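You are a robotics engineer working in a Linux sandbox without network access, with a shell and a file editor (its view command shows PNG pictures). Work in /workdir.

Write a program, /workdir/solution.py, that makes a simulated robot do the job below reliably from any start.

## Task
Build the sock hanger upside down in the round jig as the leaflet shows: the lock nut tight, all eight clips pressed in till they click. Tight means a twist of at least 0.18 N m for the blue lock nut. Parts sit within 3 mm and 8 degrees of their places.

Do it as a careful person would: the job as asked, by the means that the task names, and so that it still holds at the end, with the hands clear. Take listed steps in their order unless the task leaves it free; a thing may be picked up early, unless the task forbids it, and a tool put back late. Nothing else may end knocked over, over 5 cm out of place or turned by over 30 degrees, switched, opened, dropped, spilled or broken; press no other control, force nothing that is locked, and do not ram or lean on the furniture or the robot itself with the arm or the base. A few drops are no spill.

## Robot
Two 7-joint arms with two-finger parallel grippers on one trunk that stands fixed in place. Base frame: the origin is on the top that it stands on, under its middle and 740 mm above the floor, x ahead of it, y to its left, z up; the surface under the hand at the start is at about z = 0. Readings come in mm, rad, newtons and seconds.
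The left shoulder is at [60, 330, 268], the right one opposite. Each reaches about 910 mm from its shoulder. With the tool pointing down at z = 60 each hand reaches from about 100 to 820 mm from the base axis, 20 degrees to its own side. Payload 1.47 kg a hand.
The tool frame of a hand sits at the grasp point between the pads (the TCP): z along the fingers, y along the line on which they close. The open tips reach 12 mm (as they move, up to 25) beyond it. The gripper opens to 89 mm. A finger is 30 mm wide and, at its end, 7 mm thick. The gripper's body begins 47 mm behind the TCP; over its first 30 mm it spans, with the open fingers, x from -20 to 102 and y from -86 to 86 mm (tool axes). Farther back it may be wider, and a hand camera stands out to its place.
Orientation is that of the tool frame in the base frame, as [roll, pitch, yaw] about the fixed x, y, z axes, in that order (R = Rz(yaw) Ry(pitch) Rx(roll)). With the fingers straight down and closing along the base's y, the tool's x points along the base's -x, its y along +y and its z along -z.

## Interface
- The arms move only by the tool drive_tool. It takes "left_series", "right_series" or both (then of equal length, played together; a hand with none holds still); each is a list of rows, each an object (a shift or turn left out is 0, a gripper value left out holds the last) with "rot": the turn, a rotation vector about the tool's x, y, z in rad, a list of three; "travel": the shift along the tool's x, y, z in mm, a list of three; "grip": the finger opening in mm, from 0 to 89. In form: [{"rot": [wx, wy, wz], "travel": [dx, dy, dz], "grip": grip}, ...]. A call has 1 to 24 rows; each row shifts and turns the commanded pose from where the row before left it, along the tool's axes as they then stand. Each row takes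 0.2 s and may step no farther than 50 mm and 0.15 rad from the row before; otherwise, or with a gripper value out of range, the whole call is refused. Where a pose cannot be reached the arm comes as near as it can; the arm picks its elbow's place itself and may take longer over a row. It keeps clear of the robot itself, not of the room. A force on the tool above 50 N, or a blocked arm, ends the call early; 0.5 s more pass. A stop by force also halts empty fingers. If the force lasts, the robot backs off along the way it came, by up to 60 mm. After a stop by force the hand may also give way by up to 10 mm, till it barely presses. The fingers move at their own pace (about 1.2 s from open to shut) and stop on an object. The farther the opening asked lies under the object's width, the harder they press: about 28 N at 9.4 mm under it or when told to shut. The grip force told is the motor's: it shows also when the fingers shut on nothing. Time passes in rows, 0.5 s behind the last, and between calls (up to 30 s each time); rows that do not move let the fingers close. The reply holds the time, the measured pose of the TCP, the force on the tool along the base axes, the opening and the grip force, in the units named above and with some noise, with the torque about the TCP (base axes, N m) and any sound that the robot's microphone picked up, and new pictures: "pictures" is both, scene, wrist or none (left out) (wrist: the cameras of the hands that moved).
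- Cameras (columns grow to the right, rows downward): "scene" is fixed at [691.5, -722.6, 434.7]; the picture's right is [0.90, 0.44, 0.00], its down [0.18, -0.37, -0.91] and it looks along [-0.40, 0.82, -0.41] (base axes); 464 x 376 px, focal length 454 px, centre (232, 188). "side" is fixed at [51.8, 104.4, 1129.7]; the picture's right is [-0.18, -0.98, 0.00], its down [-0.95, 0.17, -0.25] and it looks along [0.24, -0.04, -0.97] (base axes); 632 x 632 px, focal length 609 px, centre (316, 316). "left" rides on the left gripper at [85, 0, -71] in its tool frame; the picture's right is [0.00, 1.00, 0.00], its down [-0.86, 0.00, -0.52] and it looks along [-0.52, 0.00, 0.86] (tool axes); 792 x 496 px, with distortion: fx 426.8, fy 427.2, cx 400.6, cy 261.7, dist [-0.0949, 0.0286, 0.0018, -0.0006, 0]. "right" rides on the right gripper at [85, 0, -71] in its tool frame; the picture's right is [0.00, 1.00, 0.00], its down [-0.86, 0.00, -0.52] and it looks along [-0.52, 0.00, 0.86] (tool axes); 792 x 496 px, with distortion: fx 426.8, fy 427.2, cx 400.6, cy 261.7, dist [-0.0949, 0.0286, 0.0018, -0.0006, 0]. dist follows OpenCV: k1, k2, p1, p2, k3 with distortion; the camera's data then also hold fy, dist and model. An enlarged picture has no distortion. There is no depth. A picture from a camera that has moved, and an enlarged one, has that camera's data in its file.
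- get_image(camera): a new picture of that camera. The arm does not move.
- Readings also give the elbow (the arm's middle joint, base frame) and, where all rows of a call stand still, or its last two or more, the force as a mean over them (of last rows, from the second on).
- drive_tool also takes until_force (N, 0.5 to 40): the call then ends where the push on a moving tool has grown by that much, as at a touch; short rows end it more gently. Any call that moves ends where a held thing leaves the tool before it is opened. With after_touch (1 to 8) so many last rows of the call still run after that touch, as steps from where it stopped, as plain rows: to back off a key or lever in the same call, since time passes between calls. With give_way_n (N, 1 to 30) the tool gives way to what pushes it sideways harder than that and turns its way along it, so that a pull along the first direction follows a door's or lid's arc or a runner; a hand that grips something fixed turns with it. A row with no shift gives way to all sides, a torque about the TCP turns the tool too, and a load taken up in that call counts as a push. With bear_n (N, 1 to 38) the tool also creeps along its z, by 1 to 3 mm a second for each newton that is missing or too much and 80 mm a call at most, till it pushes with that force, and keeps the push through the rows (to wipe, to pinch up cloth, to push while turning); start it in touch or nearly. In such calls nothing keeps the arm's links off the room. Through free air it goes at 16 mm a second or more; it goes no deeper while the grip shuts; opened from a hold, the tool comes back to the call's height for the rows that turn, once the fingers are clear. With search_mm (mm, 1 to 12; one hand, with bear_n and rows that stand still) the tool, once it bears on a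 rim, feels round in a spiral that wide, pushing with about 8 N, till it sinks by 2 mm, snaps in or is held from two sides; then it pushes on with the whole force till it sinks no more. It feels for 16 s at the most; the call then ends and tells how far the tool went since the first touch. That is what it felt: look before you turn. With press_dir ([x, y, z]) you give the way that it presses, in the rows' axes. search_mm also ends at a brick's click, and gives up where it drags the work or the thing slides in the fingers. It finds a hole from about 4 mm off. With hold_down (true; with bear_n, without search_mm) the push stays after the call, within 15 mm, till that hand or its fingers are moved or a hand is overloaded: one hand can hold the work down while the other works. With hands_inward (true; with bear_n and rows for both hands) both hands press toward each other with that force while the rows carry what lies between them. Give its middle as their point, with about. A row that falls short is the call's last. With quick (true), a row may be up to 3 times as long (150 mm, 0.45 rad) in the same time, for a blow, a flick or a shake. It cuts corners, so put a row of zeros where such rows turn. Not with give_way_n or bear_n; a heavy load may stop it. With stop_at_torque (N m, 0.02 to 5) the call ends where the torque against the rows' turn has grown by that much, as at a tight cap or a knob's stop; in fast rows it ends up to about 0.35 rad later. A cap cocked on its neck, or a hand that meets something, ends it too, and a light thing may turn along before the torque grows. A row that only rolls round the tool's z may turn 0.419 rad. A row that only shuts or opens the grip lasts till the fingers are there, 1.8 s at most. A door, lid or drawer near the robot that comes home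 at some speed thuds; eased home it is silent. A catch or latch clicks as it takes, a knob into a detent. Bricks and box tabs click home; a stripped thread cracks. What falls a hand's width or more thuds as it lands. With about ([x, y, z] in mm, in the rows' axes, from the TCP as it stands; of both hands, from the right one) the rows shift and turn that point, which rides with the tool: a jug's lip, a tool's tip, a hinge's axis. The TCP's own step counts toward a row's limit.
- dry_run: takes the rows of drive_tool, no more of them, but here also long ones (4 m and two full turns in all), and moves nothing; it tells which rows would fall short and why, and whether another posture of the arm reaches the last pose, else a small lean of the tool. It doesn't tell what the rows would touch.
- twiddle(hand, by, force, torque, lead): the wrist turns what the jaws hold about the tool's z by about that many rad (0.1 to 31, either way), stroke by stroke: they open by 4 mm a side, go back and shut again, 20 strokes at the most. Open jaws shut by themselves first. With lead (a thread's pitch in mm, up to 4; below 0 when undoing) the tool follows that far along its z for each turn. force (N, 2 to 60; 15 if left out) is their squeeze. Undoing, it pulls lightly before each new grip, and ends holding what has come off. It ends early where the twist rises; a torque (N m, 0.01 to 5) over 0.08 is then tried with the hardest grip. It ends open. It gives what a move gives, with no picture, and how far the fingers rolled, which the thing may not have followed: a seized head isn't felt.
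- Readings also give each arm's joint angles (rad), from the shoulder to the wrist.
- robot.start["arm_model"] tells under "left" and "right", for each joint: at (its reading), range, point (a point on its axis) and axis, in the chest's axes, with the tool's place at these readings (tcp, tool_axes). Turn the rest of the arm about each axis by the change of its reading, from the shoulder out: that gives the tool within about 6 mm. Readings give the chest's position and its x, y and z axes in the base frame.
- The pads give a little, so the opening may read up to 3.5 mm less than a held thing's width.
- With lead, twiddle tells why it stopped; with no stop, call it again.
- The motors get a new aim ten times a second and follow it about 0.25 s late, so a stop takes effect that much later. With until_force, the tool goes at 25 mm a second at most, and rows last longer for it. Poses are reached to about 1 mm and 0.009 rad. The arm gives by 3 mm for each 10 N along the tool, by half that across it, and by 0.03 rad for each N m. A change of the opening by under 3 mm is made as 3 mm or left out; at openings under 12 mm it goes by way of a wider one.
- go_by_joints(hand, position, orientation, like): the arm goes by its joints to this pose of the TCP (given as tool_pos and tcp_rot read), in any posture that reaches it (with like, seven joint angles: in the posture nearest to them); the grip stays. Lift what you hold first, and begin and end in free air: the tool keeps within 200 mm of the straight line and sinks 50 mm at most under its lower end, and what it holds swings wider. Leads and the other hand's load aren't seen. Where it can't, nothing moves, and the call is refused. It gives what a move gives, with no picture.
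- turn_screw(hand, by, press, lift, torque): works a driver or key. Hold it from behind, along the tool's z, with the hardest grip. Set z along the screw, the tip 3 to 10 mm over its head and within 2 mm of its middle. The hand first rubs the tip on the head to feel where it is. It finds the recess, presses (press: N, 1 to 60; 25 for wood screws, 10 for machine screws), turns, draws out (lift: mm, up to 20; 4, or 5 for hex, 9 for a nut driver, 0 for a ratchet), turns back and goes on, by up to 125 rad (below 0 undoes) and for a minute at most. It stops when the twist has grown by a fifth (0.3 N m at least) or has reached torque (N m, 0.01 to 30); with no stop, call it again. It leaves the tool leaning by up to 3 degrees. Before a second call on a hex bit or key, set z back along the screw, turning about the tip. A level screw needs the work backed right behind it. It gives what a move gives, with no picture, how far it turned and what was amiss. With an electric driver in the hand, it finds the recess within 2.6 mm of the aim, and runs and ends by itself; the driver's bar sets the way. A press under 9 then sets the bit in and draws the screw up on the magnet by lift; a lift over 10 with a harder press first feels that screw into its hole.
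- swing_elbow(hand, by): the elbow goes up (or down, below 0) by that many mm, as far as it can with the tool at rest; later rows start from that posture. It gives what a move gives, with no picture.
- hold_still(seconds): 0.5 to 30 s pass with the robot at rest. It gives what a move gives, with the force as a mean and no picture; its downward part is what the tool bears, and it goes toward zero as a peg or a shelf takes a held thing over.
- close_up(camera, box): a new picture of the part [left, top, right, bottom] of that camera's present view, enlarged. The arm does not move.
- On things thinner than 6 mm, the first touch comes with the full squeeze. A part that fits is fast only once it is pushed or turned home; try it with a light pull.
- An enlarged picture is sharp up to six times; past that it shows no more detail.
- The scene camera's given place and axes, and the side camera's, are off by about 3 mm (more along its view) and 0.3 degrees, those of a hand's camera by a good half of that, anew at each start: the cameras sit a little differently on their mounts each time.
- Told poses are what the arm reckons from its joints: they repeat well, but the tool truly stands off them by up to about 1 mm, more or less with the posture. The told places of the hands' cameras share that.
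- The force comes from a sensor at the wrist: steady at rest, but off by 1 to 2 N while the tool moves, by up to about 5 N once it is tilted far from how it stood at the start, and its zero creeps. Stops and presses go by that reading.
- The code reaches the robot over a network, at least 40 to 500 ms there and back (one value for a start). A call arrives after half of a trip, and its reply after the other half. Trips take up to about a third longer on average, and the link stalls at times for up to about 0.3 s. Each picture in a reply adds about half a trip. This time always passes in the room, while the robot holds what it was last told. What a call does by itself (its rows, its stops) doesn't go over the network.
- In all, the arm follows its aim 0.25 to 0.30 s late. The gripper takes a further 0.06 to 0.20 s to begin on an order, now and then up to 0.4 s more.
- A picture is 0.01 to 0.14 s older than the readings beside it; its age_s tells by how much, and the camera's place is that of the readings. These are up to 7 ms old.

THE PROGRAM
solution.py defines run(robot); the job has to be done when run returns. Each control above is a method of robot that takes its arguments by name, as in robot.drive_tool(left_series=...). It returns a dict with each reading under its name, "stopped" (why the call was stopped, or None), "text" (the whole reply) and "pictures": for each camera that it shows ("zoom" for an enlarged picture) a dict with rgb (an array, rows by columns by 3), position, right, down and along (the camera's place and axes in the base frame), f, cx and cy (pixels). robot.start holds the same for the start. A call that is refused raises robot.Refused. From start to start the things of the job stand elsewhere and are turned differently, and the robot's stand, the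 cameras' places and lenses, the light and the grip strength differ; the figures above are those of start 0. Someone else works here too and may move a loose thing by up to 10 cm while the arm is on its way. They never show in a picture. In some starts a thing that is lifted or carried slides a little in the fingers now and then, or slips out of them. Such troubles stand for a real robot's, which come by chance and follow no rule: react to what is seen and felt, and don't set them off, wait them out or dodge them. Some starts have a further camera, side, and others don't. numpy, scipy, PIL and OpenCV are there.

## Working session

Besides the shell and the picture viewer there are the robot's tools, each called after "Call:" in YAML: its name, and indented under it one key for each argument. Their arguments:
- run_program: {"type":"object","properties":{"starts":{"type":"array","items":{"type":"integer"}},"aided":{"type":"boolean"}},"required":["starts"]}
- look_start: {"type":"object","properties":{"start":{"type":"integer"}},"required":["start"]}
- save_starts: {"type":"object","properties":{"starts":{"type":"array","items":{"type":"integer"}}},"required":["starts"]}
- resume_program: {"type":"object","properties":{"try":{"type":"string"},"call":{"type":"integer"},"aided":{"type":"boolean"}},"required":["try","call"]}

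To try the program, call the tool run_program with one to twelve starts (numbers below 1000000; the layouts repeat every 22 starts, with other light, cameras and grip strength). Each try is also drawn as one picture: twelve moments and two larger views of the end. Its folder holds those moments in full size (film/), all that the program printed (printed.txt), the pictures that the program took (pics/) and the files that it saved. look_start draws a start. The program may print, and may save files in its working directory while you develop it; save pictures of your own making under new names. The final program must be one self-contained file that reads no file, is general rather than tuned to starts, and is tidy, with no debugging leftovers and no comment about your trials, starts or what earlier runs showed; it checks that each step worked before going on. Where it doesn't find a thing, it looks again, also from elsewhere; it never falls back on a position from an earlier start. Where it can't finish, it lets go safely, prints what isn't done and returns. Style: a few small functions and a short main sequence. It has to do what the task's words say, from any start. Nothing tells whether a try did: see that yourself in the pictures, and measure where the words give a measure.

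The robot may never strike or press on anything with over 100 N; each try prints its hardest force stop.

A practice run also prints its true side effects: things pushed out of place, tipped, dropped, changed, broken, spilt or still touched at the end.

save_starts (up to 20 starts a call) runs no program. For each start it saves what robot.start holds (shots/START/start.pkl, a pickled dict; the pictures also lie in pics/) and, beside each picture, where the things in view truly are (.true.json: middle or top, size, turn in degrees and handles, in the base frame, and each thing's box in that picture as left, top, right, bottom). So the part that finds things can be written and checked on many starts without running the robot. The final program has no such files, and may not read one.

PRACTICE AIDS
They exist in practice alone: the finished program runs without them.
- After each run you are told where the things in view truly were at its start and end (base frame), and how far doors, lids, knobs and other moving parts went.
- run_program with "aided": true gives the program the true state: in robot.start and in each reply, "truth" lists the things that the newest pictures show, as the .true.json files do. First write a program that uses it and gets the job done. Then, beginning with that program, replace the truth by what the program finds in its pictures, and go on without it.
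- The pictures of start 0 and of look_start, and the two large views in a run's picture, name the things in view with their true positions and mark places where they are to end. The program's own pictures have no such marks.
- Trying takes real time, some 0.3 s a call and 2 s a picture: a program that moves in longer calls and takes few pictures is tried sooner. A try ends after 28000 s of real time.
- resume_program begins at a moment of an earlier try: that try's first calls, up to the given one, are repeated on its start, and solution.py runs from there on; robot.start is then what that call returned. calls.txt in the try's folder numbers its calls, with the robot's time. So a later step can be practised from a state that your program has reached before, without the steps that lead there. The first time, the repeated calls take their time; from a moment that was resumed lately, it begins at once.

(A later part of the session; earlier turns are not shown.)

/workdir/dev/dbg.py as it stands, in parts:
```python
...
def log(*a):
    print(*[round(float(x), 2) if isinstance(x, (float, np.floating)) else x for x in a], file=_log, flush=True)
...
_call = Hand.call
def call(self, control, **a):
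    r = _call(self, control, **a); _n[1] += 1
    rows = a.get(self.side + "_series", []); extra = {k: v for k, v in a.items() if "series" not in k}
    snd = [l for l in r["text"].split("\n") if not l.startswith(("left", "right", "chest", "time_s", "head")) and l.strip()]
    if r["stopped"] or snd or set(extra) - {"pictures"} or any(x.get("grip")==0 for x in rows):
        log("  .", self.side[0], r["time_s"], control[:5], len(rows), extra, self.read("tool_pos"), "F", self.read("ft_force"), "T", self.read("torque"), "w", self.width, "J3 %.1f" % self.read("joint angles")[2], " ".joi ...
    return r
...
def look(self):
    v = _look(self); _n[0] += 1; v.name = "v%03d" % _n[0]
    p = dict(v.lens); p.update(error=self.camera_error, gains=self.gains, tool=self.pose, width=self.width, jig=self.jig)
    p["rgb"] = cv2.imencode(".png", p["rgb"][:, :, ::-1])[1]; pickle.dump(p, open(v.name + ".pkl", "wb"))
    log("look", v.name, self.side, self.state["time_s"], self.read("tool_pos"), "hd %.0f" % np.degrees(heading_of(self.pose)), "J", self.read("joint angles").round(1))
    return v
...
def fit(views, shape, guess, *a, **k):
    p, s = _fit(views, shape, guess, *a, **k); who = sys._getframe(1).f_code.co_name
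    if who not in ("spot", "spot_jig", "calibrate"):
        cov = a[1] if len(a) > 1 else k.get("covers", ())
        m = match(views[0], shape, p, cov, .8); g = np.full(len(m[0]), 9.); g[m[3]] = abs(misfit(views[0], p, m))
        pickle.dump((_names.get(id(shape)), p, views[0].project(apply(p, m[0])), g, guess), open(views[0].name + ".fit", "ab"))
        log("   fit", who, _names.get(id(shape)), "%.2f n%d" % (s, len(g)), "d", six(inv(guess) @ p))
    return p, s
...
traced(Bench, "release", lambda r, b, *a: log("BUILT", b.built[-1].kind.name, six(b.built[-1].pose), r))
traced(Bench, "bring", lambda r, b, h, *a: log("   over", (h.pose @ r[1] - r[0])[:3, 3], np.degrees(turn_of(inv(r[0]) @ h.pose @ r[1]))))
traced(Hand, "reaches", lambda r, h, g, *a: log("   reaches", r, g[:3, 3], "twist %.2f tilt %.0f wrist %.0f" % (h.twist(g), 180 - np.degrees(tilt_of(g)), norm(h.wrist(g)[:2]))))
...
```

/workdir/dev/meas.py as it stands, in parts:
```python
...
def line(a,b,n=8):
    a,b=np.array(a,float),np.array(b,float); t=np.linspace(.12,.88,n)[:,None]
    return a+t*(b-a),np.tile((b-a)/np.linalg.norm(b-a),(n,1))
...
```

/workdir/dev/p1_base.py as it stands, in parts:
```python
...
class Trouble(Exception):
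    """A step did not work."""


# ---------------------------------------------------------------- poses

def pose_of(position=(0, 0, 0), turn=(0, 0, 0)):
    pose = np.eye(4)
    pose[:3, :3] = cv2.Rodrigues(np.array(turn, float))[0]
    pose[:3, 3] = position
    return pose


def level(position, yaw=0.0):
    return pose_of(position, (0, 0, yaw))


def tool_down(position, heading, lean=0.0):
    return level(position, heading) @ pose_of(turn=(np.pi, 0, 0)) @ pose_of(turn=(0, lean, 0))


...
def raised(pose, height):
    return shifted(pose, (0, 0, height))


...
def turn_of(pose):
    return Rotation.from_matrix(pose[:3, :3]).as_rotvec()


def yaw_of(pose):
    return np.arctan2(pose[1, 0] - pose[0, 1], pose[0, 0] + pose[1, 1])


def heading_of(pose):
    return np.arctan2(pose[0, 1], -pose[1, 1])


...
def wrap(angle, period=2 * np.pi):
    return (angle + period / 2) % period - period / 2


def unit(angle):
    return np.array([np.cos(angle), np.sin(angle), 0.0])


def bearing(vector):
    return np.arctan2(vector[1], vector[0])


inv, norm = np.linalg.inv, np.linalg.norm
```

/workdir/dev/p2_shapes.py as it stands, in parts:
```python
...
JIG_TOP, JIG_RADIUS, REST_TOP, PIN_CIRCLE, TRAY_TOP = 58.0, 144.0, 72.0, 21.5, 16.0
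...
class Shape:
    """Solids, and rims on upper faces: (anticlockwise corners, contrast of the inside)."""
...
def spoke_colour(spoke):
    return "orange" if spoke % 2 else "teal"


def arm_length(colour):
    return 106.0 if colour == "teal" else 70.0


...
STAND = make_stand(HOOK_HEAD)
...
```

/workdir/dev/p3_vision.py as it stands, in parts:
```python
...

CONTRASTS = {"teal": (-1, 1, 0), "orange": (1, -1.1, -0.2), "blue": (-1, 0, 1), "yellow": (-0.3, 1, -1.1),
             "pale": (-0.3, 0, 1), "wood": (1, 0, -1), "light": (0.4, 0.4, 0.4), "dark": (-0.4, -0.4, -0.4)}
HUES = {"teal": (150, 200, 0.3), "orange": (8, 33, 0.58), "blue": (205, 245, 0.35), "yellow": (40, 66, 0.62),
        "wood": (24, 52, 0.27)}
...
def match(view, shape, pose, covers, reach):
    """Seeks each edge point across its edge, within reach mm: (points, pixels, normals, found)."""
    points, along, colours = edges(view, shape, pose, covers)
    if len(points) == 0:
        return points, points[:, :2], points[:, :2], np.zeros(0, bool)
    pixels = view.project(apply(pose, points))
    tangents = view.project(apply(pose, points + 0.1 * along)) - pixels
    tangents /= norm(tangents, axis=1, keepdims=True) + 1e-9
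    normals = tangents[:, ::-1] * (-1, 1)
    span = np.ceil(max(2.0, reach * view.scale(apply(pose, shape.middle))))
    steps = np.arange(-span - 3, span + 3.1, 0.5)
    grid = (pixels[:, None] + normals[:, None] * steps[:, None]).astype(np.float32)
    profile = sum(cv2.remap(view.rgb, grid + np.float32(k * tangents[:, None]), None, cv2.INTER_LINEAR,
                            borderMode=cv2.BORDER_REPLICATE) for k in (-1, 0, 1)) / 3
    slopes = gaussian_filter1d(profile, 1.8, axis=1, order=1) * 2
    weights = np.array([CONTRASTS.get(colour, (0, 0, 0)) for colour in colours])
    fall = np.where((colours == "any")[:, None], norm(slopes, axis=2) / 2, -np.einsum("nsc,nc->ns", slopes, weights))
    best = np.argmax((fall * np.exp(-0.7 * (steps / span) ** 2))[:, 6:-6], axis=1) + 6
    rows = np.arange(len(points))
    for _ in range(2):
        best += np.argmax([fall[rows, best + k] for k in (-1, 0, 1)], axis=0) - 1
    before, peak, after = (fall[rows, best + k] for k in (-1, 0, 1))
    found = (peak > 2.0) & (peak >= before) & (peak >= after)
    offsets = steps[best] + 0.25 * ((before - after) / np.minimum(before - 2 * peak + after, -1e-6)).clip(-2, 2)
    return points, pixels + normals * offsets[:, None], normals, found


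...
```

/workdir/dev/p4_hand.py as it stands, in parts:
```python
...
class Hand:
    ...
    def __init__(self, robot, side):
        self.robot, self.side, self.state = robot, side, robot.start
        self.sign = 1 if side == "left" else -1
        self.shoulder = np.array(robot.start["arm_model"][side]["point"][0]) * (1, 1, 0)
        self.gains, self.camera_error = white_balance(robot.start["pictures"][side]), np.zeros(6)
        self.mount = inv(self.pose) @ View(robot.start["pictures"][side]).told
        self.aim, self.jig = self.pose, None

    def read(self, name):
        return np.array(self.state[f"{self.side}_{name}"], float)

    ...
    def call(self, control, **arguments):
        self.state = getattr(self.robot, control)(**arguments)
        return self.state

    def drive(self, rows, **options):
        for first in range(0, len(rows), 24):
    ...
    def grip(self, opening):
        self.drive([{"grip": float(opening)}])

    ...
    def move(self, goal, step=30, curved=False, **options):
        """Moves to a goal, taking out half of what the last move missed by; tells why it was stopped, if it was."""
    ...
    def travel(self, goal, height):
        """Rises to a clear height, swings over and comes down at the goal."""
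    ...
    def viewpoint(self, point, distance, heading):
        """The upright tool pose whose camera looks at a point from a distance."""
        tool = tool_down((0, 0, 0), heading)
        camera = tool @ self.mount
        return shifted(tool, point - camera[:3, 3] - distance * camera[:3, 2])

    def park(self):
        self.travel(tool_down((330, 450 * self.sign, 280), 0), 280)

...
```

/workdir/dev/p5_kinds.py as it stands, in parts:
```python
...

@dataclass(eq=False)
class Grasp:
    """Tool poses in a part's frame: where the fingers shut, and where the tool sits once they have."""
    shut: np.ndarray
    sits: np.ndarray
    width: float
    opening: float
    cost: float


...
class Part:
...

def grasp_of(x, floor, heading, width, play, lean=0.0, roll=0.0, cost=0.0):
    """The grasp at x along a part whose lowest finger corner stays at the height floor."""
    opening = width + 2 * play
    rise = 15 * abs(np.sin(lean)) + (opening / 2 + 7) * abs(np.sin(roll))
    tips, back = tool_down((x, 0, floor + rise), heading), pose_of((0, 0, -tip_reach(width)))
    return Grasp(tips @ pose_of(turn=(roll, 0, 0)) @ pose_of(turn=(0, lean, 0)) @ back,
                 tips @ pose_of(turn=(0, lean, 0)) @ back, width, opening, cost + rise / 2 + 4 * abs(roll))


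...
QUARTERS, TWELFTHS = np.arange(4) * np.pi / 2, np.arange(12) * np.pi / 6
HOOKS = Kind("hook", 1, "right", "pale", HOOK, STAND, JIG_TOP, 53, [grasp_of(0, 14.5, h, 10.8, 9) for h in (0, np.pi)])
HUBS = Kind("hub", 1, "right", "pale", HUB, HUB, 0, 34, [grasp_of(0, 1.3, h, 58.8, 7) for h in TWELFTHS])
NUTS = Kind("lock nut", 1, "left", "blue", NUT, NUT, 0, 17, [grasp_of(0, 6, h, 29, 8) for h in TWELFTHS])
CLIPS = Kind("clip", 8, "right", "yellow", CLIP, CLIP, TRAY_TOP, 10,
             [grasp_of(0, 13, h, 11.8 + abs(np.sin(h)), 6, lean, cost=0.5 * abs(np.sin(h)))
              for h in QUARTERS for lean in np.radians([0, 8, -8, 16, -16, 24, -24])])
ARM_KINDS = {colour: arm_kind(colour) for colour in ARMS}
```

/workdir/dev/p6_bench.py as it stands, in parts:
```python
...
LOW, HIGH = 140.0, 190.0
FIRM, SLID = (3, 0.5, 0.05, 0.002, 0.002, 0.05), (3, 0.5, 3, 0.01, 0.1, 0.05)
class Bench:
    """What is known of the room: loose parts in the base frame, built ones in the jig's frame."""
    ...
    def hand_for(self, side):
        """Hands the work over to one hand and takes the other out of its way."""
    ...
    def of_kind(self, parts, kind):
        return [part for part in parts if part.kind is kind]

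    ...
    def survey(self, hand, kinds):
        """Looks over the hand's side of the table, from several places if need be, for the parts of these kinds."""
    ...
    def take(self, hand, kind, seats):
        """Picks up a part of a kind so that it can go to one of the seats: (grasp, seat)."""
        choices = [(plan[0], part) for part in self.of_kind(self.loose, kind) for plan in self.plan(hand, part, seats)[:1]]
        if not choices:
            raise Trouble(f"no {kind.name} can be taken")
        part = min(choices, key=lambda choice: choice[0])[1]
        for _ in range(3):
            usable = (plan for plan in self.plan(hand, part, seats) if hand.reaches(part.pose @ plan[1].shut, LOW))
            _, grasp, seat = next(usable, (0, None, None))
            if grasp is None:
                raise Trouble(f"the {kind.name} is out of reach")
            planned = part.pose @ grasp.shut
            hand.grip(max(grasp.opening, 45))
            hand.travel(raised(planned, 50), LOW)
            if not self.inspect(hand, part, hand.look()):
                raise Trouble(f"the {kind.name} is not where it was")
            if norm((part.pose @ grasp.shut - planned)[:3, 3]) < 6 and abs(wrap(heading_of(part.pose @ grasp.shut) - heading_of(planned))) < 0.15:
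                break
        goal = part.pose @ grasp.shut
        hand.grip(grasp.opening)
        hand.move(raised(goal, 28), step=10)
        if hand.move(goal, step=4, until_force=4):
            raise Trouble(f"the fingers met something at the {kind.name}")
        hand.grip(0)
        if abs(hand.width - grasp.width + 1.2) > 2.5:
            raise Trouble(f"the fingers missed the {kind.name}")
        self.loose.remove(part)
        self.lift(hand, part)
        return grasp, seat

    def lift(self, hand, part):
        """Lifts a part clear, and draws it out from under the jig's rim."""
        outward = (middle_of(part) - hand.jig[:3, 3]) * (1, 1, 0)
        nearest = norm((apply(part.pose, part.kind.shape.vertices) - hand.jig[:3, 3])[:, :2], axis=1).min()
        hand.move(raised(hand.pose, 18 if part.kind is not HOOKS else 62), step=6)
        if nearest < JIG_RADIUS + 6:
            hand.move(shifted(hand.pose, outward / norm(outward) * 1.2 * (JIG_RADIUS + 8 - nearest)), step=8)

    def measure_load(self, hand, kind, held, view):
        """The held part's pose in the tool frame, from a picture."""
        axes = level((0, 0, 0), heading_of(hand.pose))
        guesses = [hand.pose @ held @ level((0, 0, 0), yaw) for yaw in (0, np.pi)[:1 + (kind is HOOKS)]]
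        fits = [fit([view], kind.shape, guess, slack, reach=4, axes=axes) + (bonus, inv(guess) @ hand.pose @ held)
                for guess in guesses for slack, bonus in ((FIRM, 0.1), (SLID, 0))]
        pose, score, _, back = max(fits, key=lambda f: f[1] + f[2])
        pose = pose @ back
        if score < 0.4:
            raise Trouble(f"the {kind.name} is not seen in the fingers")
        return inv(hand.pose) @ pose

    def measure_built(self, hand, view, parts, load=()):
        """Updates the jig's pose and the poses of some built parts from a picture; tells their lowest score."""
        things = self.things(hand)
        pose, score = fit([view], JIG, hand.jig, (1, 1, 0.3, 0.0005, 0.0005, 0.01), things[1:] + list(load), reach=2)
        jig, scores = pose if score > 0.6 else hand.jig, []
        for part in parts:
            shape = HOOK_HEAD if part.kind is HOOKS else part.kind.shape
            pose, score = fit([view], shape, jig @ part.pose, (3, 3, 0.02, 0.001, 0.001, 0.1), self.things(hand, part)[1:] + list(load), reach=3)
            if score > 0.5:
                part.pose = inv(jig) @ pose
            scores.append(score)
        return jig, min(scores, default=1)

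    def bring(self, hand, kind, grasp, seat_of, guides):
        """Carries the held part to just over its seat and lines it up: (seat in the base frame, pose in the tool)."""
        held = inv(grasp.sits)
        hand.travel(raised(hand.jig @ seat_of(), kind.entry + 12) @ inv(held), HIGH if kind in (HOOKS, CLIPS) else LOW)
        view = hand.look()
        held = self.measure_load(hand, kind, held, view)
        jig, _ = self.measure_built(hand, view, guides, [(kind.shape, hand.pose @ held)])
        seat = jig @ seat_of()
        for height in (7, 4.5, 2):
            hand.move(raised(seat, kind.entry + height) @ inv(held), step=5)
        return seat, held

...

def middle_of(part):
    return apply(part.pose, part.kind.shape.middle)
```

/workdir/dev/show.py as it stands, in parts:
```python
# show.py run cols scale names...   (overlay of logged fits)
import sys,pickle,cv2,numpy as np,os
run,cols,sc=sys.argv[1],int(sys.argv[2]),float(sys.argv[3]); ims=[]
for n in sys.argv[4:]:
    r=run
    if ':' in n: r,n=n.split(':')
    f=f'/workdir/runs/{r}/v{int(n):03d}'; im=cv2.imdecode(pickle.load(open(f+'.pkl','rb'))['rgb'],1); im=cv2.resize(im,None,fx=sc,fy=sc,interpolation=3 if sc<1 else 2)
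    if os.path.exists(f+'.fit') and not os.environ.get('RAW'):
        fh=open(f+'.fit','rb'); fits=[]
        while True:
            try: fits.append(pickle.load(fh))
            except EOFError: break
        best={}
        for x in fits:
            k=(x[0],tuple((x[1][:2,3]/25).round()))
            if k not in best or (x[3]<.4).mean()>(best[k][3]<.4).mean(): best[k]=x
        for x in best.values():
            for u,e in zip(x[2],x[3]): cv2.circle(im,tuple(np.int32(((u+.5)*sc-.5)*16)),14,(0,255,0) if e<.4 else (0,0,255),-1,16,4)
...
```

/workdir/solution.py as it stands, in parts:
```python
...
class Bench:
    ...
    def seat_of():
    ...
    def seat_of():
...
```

View /tmp/a.png

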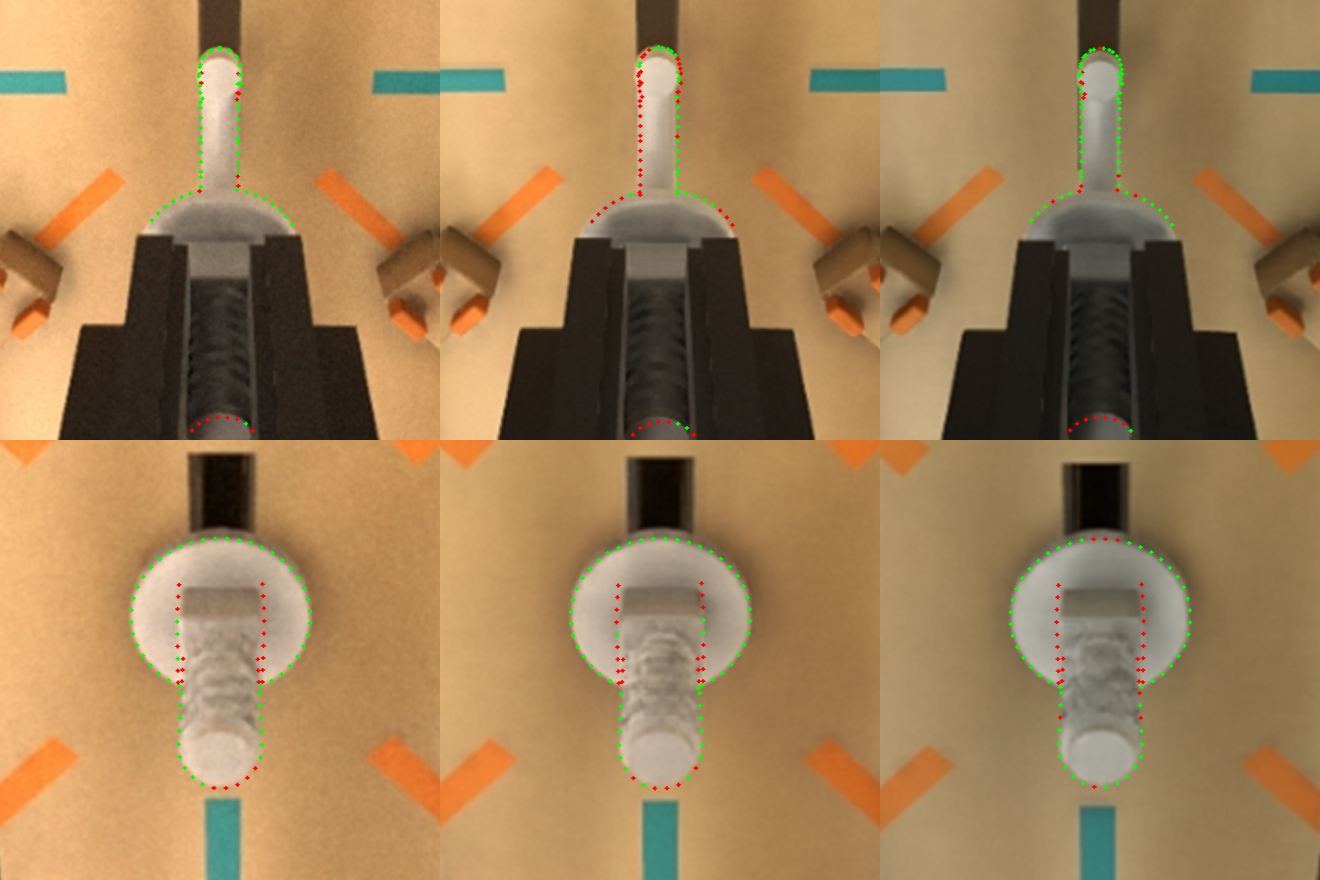

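```bash
cd /workdir; python3 - <<'E'
import re
def sub(f,a,b):
    s=open(f).read(); assert s.count(a)==1,(f,a,s.count(a)); open(f,'w').write(s.replace(a,b))
sub('dev/p1_base.py','''    """A step did not work."""
''','''    """A step did not work."""


class Dropped(Trouble):
    """The part in hand has left the fingers."""
''')
sub('dev/p3_vision.py','''"orange": (1, -1.1, -0.2), "blue"''','''"orange": (0.7, 0, -0.7), "blue"''')
sub('dev/p3_vision.py','''HUES = {''','''ORANGE_ON_WOOD = (1, -1.1, -0.2)
HUES = {''')
sub('dev/p3_vision.py','''    fall = np.where(''','''    weights[(colours == "orange") & (profile[:, -1, 2] < 0.75 * profile[:, -1, 0])] = ORANGE_ON_WOOD
    fall = np.where(''')
sub('dev/p3_vision.py','''(0, 0, 0)) for colour in colours])''','''(0, 0, 0)) for colour in colours], float)''')
sub('dev/p4_hand.py','''self.aim, self.jig = self.pose, None''','''self.aim, self.jig, self.load, self.heard = self.pose, None, None, ""''')
sub('dev/p4_hand.py','''        return self.state

    def drive''','''        self.heard += "".join(line for line in self.state["text"].splitlines() if line.startswith("heard"))
        if self.load and (self.width < self.load.grasp.width / 3 or "left the tool" in (self.state["stopped"] or "")):
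            kind, self.load = self.load.kind, None
            raise Dropped(f"the {kind.name} slipped out of the fingers")
        return self.state

    def drive''')
sub('dev/p5_kinds.py','''def grasp_of(''','''@dataclass(eq=False)
class Load:
    """A part in the fingers; held is its pose in the tool frame."""
    kind: Kind
    grasp: Grasp
    held: np.ndarray


def grasp_of(''')
s=open('dev/p6_bench.py').read()
a=s.index("        self.loose.remove(part)\n"); b=s.index("    def lift(")
s=s[:a]+'''        self.loose.remove(part)
        hand.load = Load(kind, grasp, inv(grasp.sits))
        self.lift(hand, part)
        return seat

'''+s[b:]
a=s.index("    def measure_load("); b=s.index("    def measure_built(")
s=s[:a]+'''    def measure_load(self, hand, view):
        """Updates the held part's pose in the tool frame from a picture."""
        kind, believed = hand.load.kind, hand.pose @ hand.load.held
        axes = level((0, 0, 0), heading_of(hand.pose))
        guesses = [believed @ level((0, 0, 0), yaw) for yaw in (0, np.pi)[:1 + (kind is HOOKS)]]
        fits = [fit([view], kind.shape, guess, slack, reach=4, axes=axes) + (bonus, inv(guess) @ believed)
                for guess in guesses for slack, bonus in ((FIRM, 0.2), (SLID, 0))]
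        pose, score, _, back = max(fits, key=lambda f: f[1] + f[2])
        if score < 0.4:
            raise Trouble(f"the {kind.name} is not seen in the fingers")
        hand.load.held = inv(hand.pose) @ pose @ back

'''+s[b:]
a=s.index("    def bring("); b=s.index("def middle_of")
s=s[:a]+'''    def line_up(self, hand, seat_of, guides):
        """Measures the held part and its seat from just over it, and sets it before the entry; tells the seat."""
        load, view = hand.load, hand.look()
        self.measure_load(hand, view)
        jig, _ = self.measure_built(hand, view, guides, [(load.kind.shape, hand.pose @ load.held)])
        seat = jig @ seat_of()
        for height in (7, 4.5, 2):
            hand.move(raised(seat, load.kind.entry + height) @ inv(load.held), step=5)
        return seat

    def insert(self, hand, seat_of, guides=(), standing=2.5, force=5):
        """Carries the held part over and lowers it till it touches, at most standing above its seat; tells the seat."""
        load = hand.load
        hover = raised(hand.jig @ seat_of(), load.kind.entry + 12)
        hand.travel(hover @ inv(load.held), HIGH if load.kind in (HOOKS, CLIPS) else LOW)
        for _ in range(3):
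            seat = self.line_up(hand, seat_of, guides)
            hand.move(raised(seat, -5) @ inv(load.held), step=2.5, until_force=force)
            height = (hand.pose @ load.held - seat)[2, 3]
            log("height", height)
            if height < standing:
                return seat
            hand.look()
            hand.move(hover @ inv(load.held), step=6)
        raise Trouble(f"the {load.kind.name} does not go in")

    def release(self, hand, seat):
        """Lets go of the held part on its seat and measures where it sits."""
        load, hand.load = hand.load, None
        hand.grip(load.grasp.width + 7)
        hand.move(raised(hand.pose, 45), step=10)
        hand.grip(max(45, load.grasp.opening))
        self.built.append(Part(load.kind, seat))
        return self.measure_built(hand, hand.look(), self.built[-1:])[1]


'''+s[b:]
open('dev/p6_bench.py','w').write(s)
sub('dev/dbg.py','''(h.pose @ r[1] - r[0])[:3, 3], np.degrees(turn_of(inv(r[0]) @ h.pose @ r[1]))))''','''(h.pose @ h.load.held - r)[:3, 3], np.degrees(turn_of(inv(r) @ h.pose @ h.load.held))))''')
sub('dev/dbg.py','"bring"','"line_up"')
sub('dev/dbg.py','''    r = _call(self, control, **a); _n[1] += 1
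''','''    try: _call(self, control, **a)
    except Trouble: _n[1] += 1; log("  DROP call", _n[1], self.state["time_s"], self.read("tool_pos"), self.state["text"][-200:].replace("\\n", " ")); raise
    r = self.state; _n[1] += 1
''')
E
cat > dev/p7_job.py <<'E'


# ---------------------------------------------------------------- the job

def across_slot(hand, height):
    """The tool pose over the jig's middle, at a height, whose fingers close along the slot."""
    poses = [hand.jig @ tool_down((0, 0, 0), heading) for heading in (np.pi / 2, -np.pi / 2)]
    return min((raised(pose, height - pose[2, 3]) for pose in poses), key=lambda pose: abs(hand.twist(pose)))


def fit_hook(bench):
    hand = bench.hand_for("right")
    bench.survey(hand, [HOOKS, HUBS, CLIPS])
    for part in bench.of_kind(bench.loose, HOOKS):
        bench.fixtures.append((Shape(STAND.solids[-1:]), part.pose))
    place = bench.take(hand, HOOKS, [level((0, 0, JIG_TOP), yaw) for yaw in (0, np.pi)])
    bench.insert(hand, lambda: place)
    bench.release(hand, place)


def fit_hub(bench):
    hand, hook = bench.hand_for("right"), bench.built[0]
    place = bench.take(hand, HUBS, [level((0, 0, JIG_TOP + 4), yaw) for yaw in QUARTERS])
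    bench.insert(hand, lambda: level((*hook.pose[:2, 3], JIG_TOP + 4), yaw_of(place)))
    hand.move(raised(hand.jig @ place, 0.5) @ inv(hand.load.held), step=1)
    bench.release(hand, place)
    hook.pose[:2, 3] = bench.built[1].pose[:2, 3]


def arm_seat(hub, spoke):
    colour, outward = spoke_colour(spoke), spoke * np.pi / 4
    pin = hub.pose[:3, 3] + PIN_CIRCLE * unit(outward + wrap(yaw_of(hub.pose), np.pi / 2))
    fork = (PIN_CIRCLE + arm_length(colour) - 19) * unit(outward)
    return level((*pin[:2], REST_TOP), bearing(fork - pin))


def fit_arm(bench, spoke):
    hand, hub, kind = bench.hand_for("left"), bench.built[1], ARM_KINDS[spoke_colour(spoke)]
    bench.take(hand, kind, [arm_seat(hub, spoke)])
    bench.insert(hand, lambda: arm_seat(hub, spoke), [hub])
    bench.release(hand, arm_seat(hub, spoke))


def fit_nut(bench):
    hand, hub = bench.hand_for("left"), bench.built[1]
    place = bench.take(hand, NUTS, [level((0, 0, 80), yaw) for yaw in TWELFTHS])
    bench.insert(hand, lambda: level((*hub.pose[:2, 3], 80), yaw_of(place)), standing=11.5, force=3)
    load, hand.load = hand.load, None
    for turns in (1, 2, 2, 1.5, 1, 1, 1):
        reply = hand.call("twiddle", hand="left", by=turns * 2 * np.pi, lead=1.5, torque=0.26)
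        if "twist" in reply["text"]:
            break
        hand.move(across_slot(hand, hand.pose[2, 3]), step=3)
    hand.call("twiddle", hand="left", by=1.0, lead=1.5, torque=0.26)
    hand.load = load
    bench.release(hand, place)


def fit_clip(bench, arm):
    hand = bench.hand_for("right")

    def socket():
        return arm.pose @ pose_of((arm_length(arm.kind.colour), 0, 15))
    place = bench.take(hand, CLIPS, [socket() @ level((0, 0, 0), yaw) for yaw in (0, np.pi)])
    seat = bench.insert(hand, lambda: level(socket()[:3, 3], yaw_of(place)), [arm], standing=7)
    hand.heard = ""
    for force in (10, 15, 20, 25, 30, 36):
        hand.drive([{}] * 6, bear_n=force)
        log("pressed", force, (hand.pose @ hand.load.held - seat)[2, 3], hand.heard)
        if "snap" in hand.heard:
            break
    bench.release(hand, level(socket()[:3, 3], yaw_of(place)))


def attempt(bench, kinds, step, *arguments):
    for _ in range(3):
        try:
            return step(bench, *arguments)
        except Dropped:
            hand = bench.active
            point = hand.pose[:3, 3] * (1, 1, 0)
            hand.grip(89)
            for twist in (-1.2, 0, 1.2):
                hand.travel(hand.viewpoint(point, 330, bearing(point - hand.shoulder) + twist), 190)
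                hand.look()
            raise
        except Trouble:
            if bench.active.load:
                raise
            bench.survey(bench.active, kinds)
    raise Trouble("gave up")


def run(robot):
    bench = Bench(robot)
    attempt(bench, [HOOKS], fit_hook)
    attempt(bench, [HUBS], fit_hub)
    hand = bench.hand_for("left")
    lefts = [NUTS, *ARM_KINDS.values()]
    bench.survey(hand, lefts)
    for spoke in sorted(range(8), key=lambda k: (k % 2, -abs(np.cos(yaw_of(hand.jig) + k * np.pi / 4 - bearing(hand.jig[:3, 3] - hand.shoulder))))):
        attempt(bench, lefts, fit_arm, spoke)
    attempt(bench, lefts, fit_nut)
    for arm in bench.built[2:10]:
        attempt(bench, [CLIPS], fit_clip, arm)
    bench.active.park()
E
sh dev/build.sh dev/dbg.py
```

```text
(no output)
```

Call:
run_program:
  starts: [3,0,6,9]

```text
start 3: the program ran to its end; ended at 448 s after 277 calls; force stops 0; side effects: none; picture: runs/014_start3/film.png
truly, at the start (base frame, mm): white hanger hook middle [490.0, -181.0, 50.0], turned -59.0 degrees; grey pinned hub middle [496.0, -301.0, 9.0], turned -54.0 degrees; long teal arm middle [215.0, 204.0, 8.0], turned -57.0 degrees; short orange arm middle [219.0, 373.0, 8.0], turned -52.0 degrees; long teal arm middle [295.0, 293.0, 8.0], turned -91.0 degrees; short orange arm middle [297.0, 426.0, 8.0], turned -83.0 degrees; long teal arm middle [338.0, 280.0, 8.0], turned -84.0 degrees; short orange arm middle [349.0, 416.0, 8.0], turned -99.0 degrees; long teal arm middle [434.0, 251.0, 8.0], turned -93.0 degrees; short orange arm middle [426.0, 484.0, 8.0], turned -73.0 degrees; yellow swivel clip middle [273.0, -183.0, 31.0], turned -113.0 degrees; yellow swivel clip middle [255.0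, -226.0, 31.0], turned -113.0 degrees; yellow swivel clip middle [237.0, -268.0, 31.0], turned -113.0 degrees; yellow swivel clip middle [219.0, -310.0, 31.0], turned -113.0 degrees; yellow swivel clip middle [319.0, -203.0, 31.0], turned -113.0 degrees; yellow swivel clip middle [301.0, -245.0, 31.0], turned -113.0 degrees
truly, at the end (base frame, mm): white hanger hook middle [366.0, 49.0, 50.0], turned 90.0 degrees; grey pinned hub middle [366.0, 48.0, 71.0], turned 0.0 degrees; long teal arm middle [366.0, 123.0, 80.0], turned 91.0 degrees; short orange arm middle [325.0, 8.0, 80.0], turned -137.0 degrees; long teal arm middle [366.0, -28.0, 80.0], turned -91.0 degrees; short orange arm middle [407.0, 8.0, 80.0], turned -44.0 degrees; long teal arm middle [291.0, 49.0, 80.0], turned 179.0 degrees; short orange arm middle [406.0, 89.0, 80.0], turned 47.0 degrees; long teal arm middle [442.0, 49.0, 80.0], turned 2.0 degrees; short orange arm middle [326.0, 89.0, 80.0], turned 135.0 degrees; yellow swivel clip middle [273.0, -183.0, 31.0], turned -113.0 degrees; yellow swivel clip middle [255.0, -226.0, 31.0], turned -113.0 degrees; yellow swivel clip middle [237.0, -268.0, 31.0], turned -113.0 degrees; yellow swivel clip middle [219.0, -310.0, 31.0], turned -113.0 degrees; yellow swivel clip middle [319.0, -203.0, 31.0], turned -113.0 degrees; yellow swivel clip middle [301.0, -245.0, 31.0], turned -113.0 degrees
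EXC n.py", line 531, in call
    raise Dropped(f"the {kind.name} slipped out of the fingers")
<run_path>.Dropped: the lock nut slipped out of the fingers

start 0: the program ran to its end; ended at 306 s after 182 calls; force stops 0; side effects: none; picture: runs/014_start0/film.png
truly, at the start (base frame, mm): white hanger hook middle [496.0, -138.0, 50.0], turned -67.0 degrees; grey pinned hub middle [468.0, -280.0, 9.0], turned -86.0 degrees; long teal arm middle [215.0, 243.0, 8.0], turned -73.0 degrees; short orange arm middle [116.0, 433.0, 8.0], turned -85.0 degrees; long teal arm middle [281.0, 300.0, 8.0], turned -102.0 degrees; short orange arm middle [253.0, 479.0, 8.0], turned -52.0 degrees; long teal arm middle [342.0, 274.0, 8.0], turned -79.0 degrees; short orange arm middle [333.0, 463.0, 8.0], turned -95.0 degrees; long teal arm middle [412.0, 315.0, 8.0], turned -66.0 degrees; short orange arm middle [477.0, 446.0, 8.0], turned -64.0 degrees; yellow swivel clip middle [133.0, -125.0, 31.0], turned -53.0 degrees; yellow swivel clip middle [161.0, -161.0, 31.0], turned -53.0 degrees; yellow swivel clip middle [188.0, -198.0, 31.0], turned -53.0 degrees; yellow swivel clip middle [216.0, -235.0, 31.0], turned -53.0 degrees; yellow swivel clip middle [174.0, -95.0, 31.0], turned -53.0 degrees; yellow swivel clip middle [201.0, -132.0, 31.0], turned -53.0 degrees
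truly, at the end (base frame, mm): white hanger hook middle [364.0, 50.0, 50.0], turned -90.0 degrees; grey pinned hub middle [364.0, 49.0, 71.0], turned 0.0 degrees; long teal arm middle [215.0, 243.0, 8.0], turned -73.0 degrees; short orange arm middle [116.0, 433.0, 8.0], turned -85.0 degrees; long teal arm middle [365.0, 125.0, 80.0], turned 90.0 degrees; short orange arm middle [253.0, 479.0, 8.0], turned -52.0 degrees; long teal arm middle [289.0, 50.0, 80.0], turned -180.0 degrees; short orange arm middle [333.0, 463.0, 8.0], turned -95.0 degrees; long teal arm middle [439.0, 50.0, 80.0], turned 0.0 degrees; short orange arm middle [477.0, 446.0, 8.0], turned -64.0 degrees; yellow swivel clip middle [133.0, -125.0, 31.0], turned -53.0 degrees; yellow swivel clip middle [161.0, -161.0, 31.0], turned -53.0 degrees; yellow swivel clip middle [188.0, -198.0, 31.0], turned -53.0 degrees; yellow swivel clip middle [216.0, -235.0, 31.0], turned -53.0 degrees; yellow swivel clip middle [174.0, -95.0, 31.0], turned -53.0 degrees; yellow swivel clip middle [201.0, -132.0, 31.0], turned -53.0 degrees
EXC spoke)
    ~~~~~~~^^^^^^^^^^^^^^^^^^^^^^^^^^^^^^
  File "solution.py", line 1017, in attempt
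    raise Trouble("gave up")
<run_path>.Trouble: gave up

start 6: the program ran to its end; ended at 1191 s after 529 calls; force stops 0; side effects: none; picture: runs/014_start6/film.png
truly, at the start (base frame, mm): white hanger hook middle [502.0, -73.0, 50.0], turned -106.0 degrees; grey pinned hub middle [531.0, -201.0, 9.0], turned -84.0 degrees; long teal arm middle [179.0, 193.0, 8.0], turned -73.0 degrees; short orange arm middle [150.0, 429.0, 8.0], turned -86.0 degrees; long teal arm middle [267.0, 288.0, 8.0], turned -103.0 degrees; short orange arm middle [190.0, 426.0, 8.0], turned -91.0 degrees; long teal arm middle [438.0, 220.0, 8.0], turned -76.0 degrees; short orange arm middle [275.0, 450.0, 8.0], turned -73.0 degrees; long teal arm middle [349.0, 296.0, 8.0], turned -62.0 degrees; short orange arm middle [446.0, 430.0, 8.0], turned -104.0 degrees; yellow swivel clip middle [303.0, -172.0, 31.0], turned -122.0 degrees; yellow swivel clip middle [278.0, -211.0, 31.0], turned -122.0 degrees; yellow swivel clip middle [254.0, -250.0, 31.0], turned -122.0 degrees; yellow swivel clip middle [229.0, -289.0, 31.0], turned -122.0 degrees; yellow swivel clip middle [345.0, -199.0, 31.0], turned -122.0 degrees; yellow swivel clip middle [321.0, -238.0, 31.0], turned -122.0 degrees
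truly, at the end (base frame, mm): white hanger hook middle [366.0, 47.0, 50.0], turned -90.0 degrees; grey pinned hub middle [366.0, 48.0, 71.0], turned 0.0 degrees; long teal arm middle [366.0, -28.0, 80.0], turned -90.0 degrees; short orange arm middle [405.0, 89.0, 80.0], turned 48.0 degrees; long teal arm middle [442.0, 49.0, 80.0], turned 2.0 degrees; short orange arm middle [324.0, 9.0, 80.0], turned -138.0 degrees; long teal arm middle [365.0, 123.0, 80.0], turned 91.0 degrees; short orange arm middle [407.0, 8.0, 80.0], turned -43.0 degrees; long teal arm middle [291.0, 49.0, 80.0], turned 178.0 degrees; short orange arm middle [326.0, 89.0, 80.0], turned 133.0 degrees; yellow swivel clip middle [428.0, 115.0, 102.0], turned -134.0 degrees; yellow swivel clip middle [364.0, 176.0, 102.0], turned -90.0 degrees; yellow swivel clip middle [238.0, 51.0, 102.0], turned -3.0 degrees; yellow swivel clip middle [299.0, -14.0, 102.0], turned -136.0 degrees; yellow swivel clip middle [432.0, -15.0, 102.0], turned 137.0 degrees; yellow swivel clip middle [365.0, -81.0, 102.0], turned -93.0 degrees

start 9: the program ran to its end; ended at 286 s after 175 calls; force stops 0; side effects: none; picture: runs/014_start9/film.png
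truly, at the start (base frame, mm): white hanger hook middle [567.0, -82.0, 50.0], turned -71.0 degrees; grey pinned hub middle [463.0, -218.0, 9.0], turned -118.0 degrees; long teal arm middle [175.0, 352.0, 8.0], turned -88.0 degrees; short orange arm middle [118.0, 497.0, 8.0], turned -127.0 degrees; long teal arm middle [254.0, 364.0, 8.0], turned -89.0 degrees; short orange arm middle [425.0, 433.0, 8.0], turned -87.0 degrees; long teal arm middle [321.0, 331.0, 8.0], turned -85.0 degrees; short orange arm middle [227.0, 510.0, 8.0], turned -114.0 degrees; long teal arm middle [380.0, 375.0, 8.0], turned -99.0 degrees; short orange arm middle [448.0, 545.0, 8.0], turned -81.0 degrees; yellow swivel clip middle [280.0, -52.0, 31.0], turned -116.0 degrees; yellow swivel clip middle [260.0, -93.0, 31.0], turned -116.0 degrees; yellow swivel clip middle [240.0, -134.0, 31.0], turned -116.0 degrees; yellow swivel clip middle [220.0, -176.0, 31.0], turned -116.0 degrees; yellow swivel clip middle [325.0, -73.0, 31.0], turned -116.0 degrees; yellow swivel clip middle [305.0, -115.0, 31.0], turned -116.0 degrees
truly, at the end (base frame, mm): white hanger hook middle [366.0, 149.0, 50.0], turned -90.0 degrees; grey pinned hub middle [366.0, 149.0, 71.0], turned -90.0 degrees; long teal arm middle [175.0, 352.0, 8.0], turned -88.0 degrees; short orange arm middle [118.0, 497.0, 8.0], turned -127.0 degrees; long teal arm middle [441.0, 149.0, 80.0], turned 0.0 degrees; short orange arm middle [425.0, 433.0, 8.0], turned -87.0 degrees; long teal arm middle [291.0, 149.0, 80.0], turned 180.0 degrees; short orange arm middle [227.0, 510.0, 8.0], turned -114.0 degrees; long teal arm middle [366.0, 224.0, 80.0], turned 91.0 degrees; short orange arm middle [448.0, 545.0, 8.0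], turned -81.0 degrees; yellow swivel clip middle [280.0, -52.0, 31.0], turned -116.0 degrees; yellow swivel clip middle [260.0, -93.0, 31.0], turned -116.0 degrees; yellow swivel clip middle [240.0, -134.0, 31.0], turned -116.0 degrees; yellow swivel clip middle [220.0, -176.0, 31.0], turned -116.0 degrees; yellow swivel clip middle [325.0, -73.0, 31.0], turned -116.0 degrees; yellow swivel clip middle [305.0, -115.0, 31.0], turned -116.0 degrees
EXC spoke)
    ~~~~~~~^^^^^^^^^^^^^^^^^^^^^^^^^^^^^^
  File "solution.py", line 1017, in attempt
    raise Trouble("gave up")
<run_path>.Trouble: gave up
```

```bash
cd /workdir; grep -B7 -A6 "DROP" runs/014_start3/log.txt | cut -c1-330; for s in 0 9; do echo == $s; grep -E "TROUBLE|survey|reaches False" runs/014_start$s/log.txt | cut -c1-330 | head -8; done
```

```text
   reaches True [503.69 273.55  30.9 ] twist 0.03 tilt 0 wrist 447
look v045 left 425.5 [503.  273.6  80.3] hd -6 J [-0.3  0.2  0.5  2.3 -0.1  0.7  0.1]
   fit inspect NUT 0.77 n155 d [0.42 0.34 0.25 | -0.00 0.03 2.53]
   fit inspect NUT 0.75 n154 d [-0.42 -0.33 0.25 | 0.00 -0.03 0.52]
  . l 430.0 drive 8 {'until_force': 4} [503.9 273.4  30.3] F [-1.1 -0.1  0.4] T [-0.01 -0.15  0.01] w 45.4 J3 0.5 
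  . l 431.4 drive 1 {} [504.3 274.   30.7] F [-1.   0.   0.7] T [-0.02 -0.14  0.01] w 28.8 J3 0.5 
TROUBLE the lock nut slipped out of the fingers
  DROP call 258 434.9 [499.  253.9 140.4] : [-0.0, -0.0, 268.0] chest axes: [[1.0, 0.0, 0.0], [0.0, 1.0, 0.0], [0.0, 0.0, 1.0]] heard: thud stopped in row 1 (left hand): the held thing left the tool; the commanded pose is now the measured one
look v046 left 441.4 [516.4 169.9 211.9] hd -78 J [-0.3  0.1  0.6  2.  -0.1  1.1 -1. ]
look v047 left 444.8 [583.4 239.  211.5] hd -10 J [-0.2  0.2  0.4  1.8 -0.1  1.1  0.1]
look v048 left 448.1 [543.6 327.4 211.3] hd 59 J [-0.3  0.1  0.3  2.  -0.   1.1  1.1]
Traceback (most recent call last):
  File "solution.py", line 1087, in run
    try: _run(robot)
== 0
survey [('clip', 133.0, -126.0, 30), ('clip', 173.0, -96.0, 45), ('clip', 160.0, -163.0, 49), ('hook', 496.0, -139.0, 113), ('clip', 187.0, -200.0, 48), ('clip', 229.0, -170.0, 136), ('clip', 200.0, -133.0, 130), ('clip', 255.0, -206.0, -34), ('clip', 214.0, -237.0, 58), ('hub', 467.0, -281.0, 4)]
survey [('orange arm', 332.0, 462.0, -95), ('orange arm', 475.0, 445.0, -64), ('lock nut', 475.0, 203.0, 7), ('orange arm', 113.0, 432.0, -86), ('teal arm', 410.0, 314.0, -66), ('teal arm', 340.0, 272.0, -80), ('teal arm', 278.0, 298.0, -102), ('orange arm', 250.0, 478.0, -52), ('teal arm', 213.0, 243.0, -74)]
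TROUBLE the fingers missed the teal arm
survey [('lock nut', 476.0, 203.0, 2), ('orange arm', 476.0, 446.0, -64), ('orange arm', 332.0, 464.0, -95), ('orange arm', 113.0, 435.0, -86), ('teal arm', 213.0, 243.0, -72), ('orange arm', 251.0, 480.0, -53)]
TROUBLE the fingers missed the teal arm
survey [('lock nut', 475.0, 203.0, -2), ('orange arm', 475.0, 446.0, -64), ('teal arm', 213.0, 243.0, -73), ('orange arm', 331.0, 464.0, -95), ('orange arm', 112.0, 434.0, -86), ('orange arm', 250.0, 480.0, -53)]
TROUBLE the fingers missed the teal arm
survey [('lock nut', 475.0, 203.0, -4), ('orange arm', 475.0, 446.0, -64), ('orange arm', 112.0, 434.0, -86), ('orange arm', 331.0, 464.0, -95), ('orange arm', 250.0, 480.0, -53), ('teal arm', 212.0, 242.0, -72)]
== 9
survey [('hook', 568.0, -82.0, 109), ('clip', 326.0, -74.0, 65), ('clip', 285.0, -156.0, 67), ('clip', 265.0, -198.0, 75), ('clip', 240.0, -134.0, 34), ('clip', 220.0, -176.0, 75), ('clip', 280.0, -51.0, 66), ('clip', 306.0, -115.0, 65), ('clip', 260.0, -93.0, 68), ('hub', 464.0, -219.0, 62)]
survey [('orange arm', 448.0, 545.0, -81), ('lock nut', 448.0, 313.0, -6), ('orange arm', 226.0, 510.0, -114), ('teal arm', 253.0, 364.0, -89), ('orange arm', 118.0, 496.0, -127), ('teal arm', 320.0, 331.0, -85), ('orange arm', 425.0, 433.0, -87), ('teal arm', 380.0, 375.0, -99), ('teal arm', 175.0, 352.0, -88)]
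   reaches False [183.06 353.1   30.24] twist 1.48 tilt 20 wrist 209
   reaches False [182.6  364.09  30.23] twist 1.43 tilt 20 wrist 210
   reaches False [183.06 353.1   30.24] twist -1.66 tilt 20 wrist 209
   reaches False [183.44 344.1   30.24] twist 1.53 tilt 20 wrist 209
TROUBLE the teal arm is out of reach
survey [('lock nut', 449.0, 313.0, -6), ('orange arm', 226.0, 510.0, -114), ('orange arm', 118.0, 496.0, -127), ('orange arm', 425.0, 433.0, -87), ('teal arm', 175.0, 352.0, -87), ('orange arm', 448.0, 545.0, -81)]
```

```bash
cd /workdir; grep -E "BUILT|height|pressed|twidd" runs/014_start6/log.txt | sed -e 's/{.*}//' | cut -c1-170 | tr '\n' ';' | sed -e 's/;pressed/ P/g' | tr ';' '\n'
```

```text
height -1.0
BUILT hook [0.99 0.11 58.00 | -0.00 0.00 0.01] 0.65
height -0.19
BUILT hub [0.25 -0.10 62.00 | -0.00 -0.01 0.22] 0.88
height 0.13
BUILT teal arm [-0.47 -21.72 72.01 | 0.01 0.01 -90.15] 0.87
height -0.31
BUILT teal arm [-0.98 22.31 71.99 | 0.01 -0.01 89.60] 0.86
height -0.01
BUILT teal arm [21.03 -0.14 71.98 | -0.00 -0.02 -0.22] 0.86
height -0.03
BUILT teal arm [-22.36 -0.22 72.01 | -0.02 0.00 179.82] 0.89
height 0.02
BUILT orange arm [14.28 15.19 72.00 | 0.00 -0.01 43.84] 0.81
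height 0.05
BUILT orange arm [-15.55 -15.52 72.01 | 0.01 0.00 -135.06] 0.93
height -0.46
BUILT orange arm [15.70 -14.41 71.99 | -0.00 -0.01 -45.63] 0.78
height 0.3
BUILT orange arm [-15.65 14.90 72.00 | 0.01 -0.00 134.39] 0.75
height 9.14
  . l 623.8 twidd 0  [364.7  50.8 118.8] F [ 0.1 -0.2  0.2] T [0.03 0.03 0.  ] w 43.9 J3 0.5 fingers rolled: 6.283 strokes: 4
  . l 669.8 twidd 0  [365.6  50.7 115.4] F [ 0.4 -0.1  0.2] T [0.01 0.06 0.  ] w 42.7 J3 0.4 fingers rolled: 12.566 strokes: 5
  . l 735.8 twidd 0  [365.7  52.6 112.8] F [ 0.3 -0.2  0. ] T [0.03 0.06 0.  ] w 43.7 J3 -1.5 fingers rolled: 12.566 strokes: 6
  . l 768.8 twidd 0  [365.   50.3 111.1] F [ 0.2 -0.1  0. ] T [ 0.01  0.04 -0.01] w 43.2 J3 -1.6 fingers rolled: 6.458 strokes: 4 stopped: the twist at the wrist rose to 
  . l 781.4 twidd 0  [365.2  50.2 111.1] F [ 0.3 -0.1  0.1] T [ 0.01  0.06 -0.01] w 42.5 J3 -1.6 fingers rolled: 0.017 strokes: 2 stopped: the twist at the wrist rose to 
BUILT lock nut [-0.13 0.33 80.00 | -0.01 0.01 179.71] 0.71
height 1.8 P 10 1.6  P 15 1.5  P 20 1.4  P 25 0.1 heard: snap
BUILT clip [1.00 -129.29 86.99 | 0.00 0.00 -90.04] 0.82
height 1.37 P 10 1.27  P 15 1.17  P 20 1.07  P 25 0.97  P 30 0.26 heard: snap
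BUILT clip [0.23 127.82 87.01 | -0.00 0.00 89.06] 0.82
height 1.48 P 10 1.28  P 15 1.28  P 20 1.18  P 25 0.28 heard: snap
BUILT clip [129.56 -0.30 87.02 | 0.00 0.00 -1.50] 0.88
height 0.59 P 10 0.29  P 15 0.29  P 20 0.19  P 25 0.09  P 30 -0.81 heard: snap
BUILT clip [-125.30 -0.61 86.99 | 0.00 0.00 -2.64] 0.8
height 1.29 P 10 0.89  P 15 -0.11 heard: snap
BUILT clip [66.54 66.61 87.00 | -0.00 0.00 42.54] 0.81
height 1.92 P 10 1.52  P 15 1.32  P 20 0.42 heard: snap
BUILT clip [-63.27 -64.28 86.99 | 0.00 0.00 -134.53] 0.82
height 2.1 P 10 1.81  P 15 1.71  P 20 1.61  P 25 0.81 heard: snap
BUILT clip [65.75 -65.69 87.01 | -0.00 -0.00 -47.48] 0.75
height 0.05 P 10 -0.25  P 15 -0.25  P 20 -1.45 heard: snap
BUILT clip [-63.90 66.04 87.00 | 0.00 0.00 -46.98] 0.88
```

```bash
cd /workdir; grep -B6 "TROUBLE the fingers" runs/014_start0/log.txt | head -7 | cut -c1-200; grep -A10 "height 1.8" runs/014_start6/log.txt | grep "^  \. \|over" | cut -c1-150; grep -A10 "height 1.48" runs/014_start6/log.txt | grep "^  \. \|over" | cut -c1-150; grep -B1 "height 1.8\|height 1.48" runs/014_start6/log.txt | cut -c1-150; RAW=1 python3 dev/show.py 014_start3 3 0.6 46 47 48
```

```text
   reaches True [216.   244.56  28.01] twist 2.25 tilt 7 wrist 200
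look v030 left 251.3 [215.6 244.9  77.1] hd 107 J [ 0.1 -0.9  0.5  3.1  0.5  1.   1.9]
   fit inspect teal 0.75 n210 d [0.37 0.73 0.15 | -0.02 -0.05 0.43]
   fit inspect teal 0.39 n227 d [-0.19 -1.03 -0.04 | 0.02 0.00 0.05]
  . l 255.5 drive 7 {'until_force': 4} [217.4 244.5  43. ] F [-0.1 -0.2 -0.2] T [ 0.02 -0.01  0.  ] w 18.1 J3 0.4 
  . l 256.7 drive 1 {} [217.3 244.6  43. ] F [ 0.   0.1 -0.1] T [0.   0.01 0.  ] w 0.0 J3 0.4 
TROUBLE the fingers missed the teal arm
  . r 829.6 drive 6 {'bear_n': 10} [493.8  51.4 126.9] F [-1.7 -1.8  9.8] T [-0.09  0.08  0.  ] w 12.0 J3 -0.1 
  . r 831.8 drive 6 {'bear_n': 15} [494.4  51.6 126.8] F [-4.3 -3.8 15. ] T [-0.15  0.14 -0.01] w 12.0 J3 -0.1 
  . r 834.1 drive 6 {'bear_n': 20} [494.7  51.8 126.7] F [-5.5 -5.6 20.8] T [-0.24  0.2   0.  ] w 12.0 J3 -0.1 
  . r 836.2 drive 6 {'bear_n': 25} [495.   51.8 125.4] F [-7.2 -7.4 24. ] T [-0.25  0.28  0.01] w 12.0 J3 -0.1 heard: snap
  . r 930.7 drive 6 {'bear_n': 10} [365.4 178.3 126.5] F [-1.4 -1.8  9.8] T [-0.11  0.04 -0.01] w 12.0 J3 0.0 
  . r 932.8 drive 6 {'bear_n': 15} [365.5 178.9 126.5] F [-2.5 -4.1 14.6] T [-0.21  0.11 -0.01] w 12.0 J3 0.0 
  . r 934.9 drive 6 {'bear_n': 20} [365.7 179.3 126.4] F [-3.9 -5.5 20.4] T [-0.3   0.16 -0.01] w 12.0 J3 0.0 
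  . r 937.0 drive 6 {'bear_n': 25} [365.5 179.5 125.5] F [-5.7 -8.  25. ] T [-0.4   0.2  -0.04] w 12.0 J3 0.0 heard: snap
  . r 827.5 drive 7 {'until_force': 5} [493.5  51.3 127.1] F [-0.4 -0.3  0.7] T [-0.02 -0.03  0.  ] w 12.0 J3 -0.1 stopped in row 7 (right hand): TOUC
height 1.8
--
  . r 928.5 drive 7 {'until_force': 5} [365.  177.6 126.7] F [-0.1  0.9  0.8] T [-0.02 -0.01 -0.01] w 12.0 J3 0.0 stopped in row 7 (right hand): TOUCH
height 1.48
```

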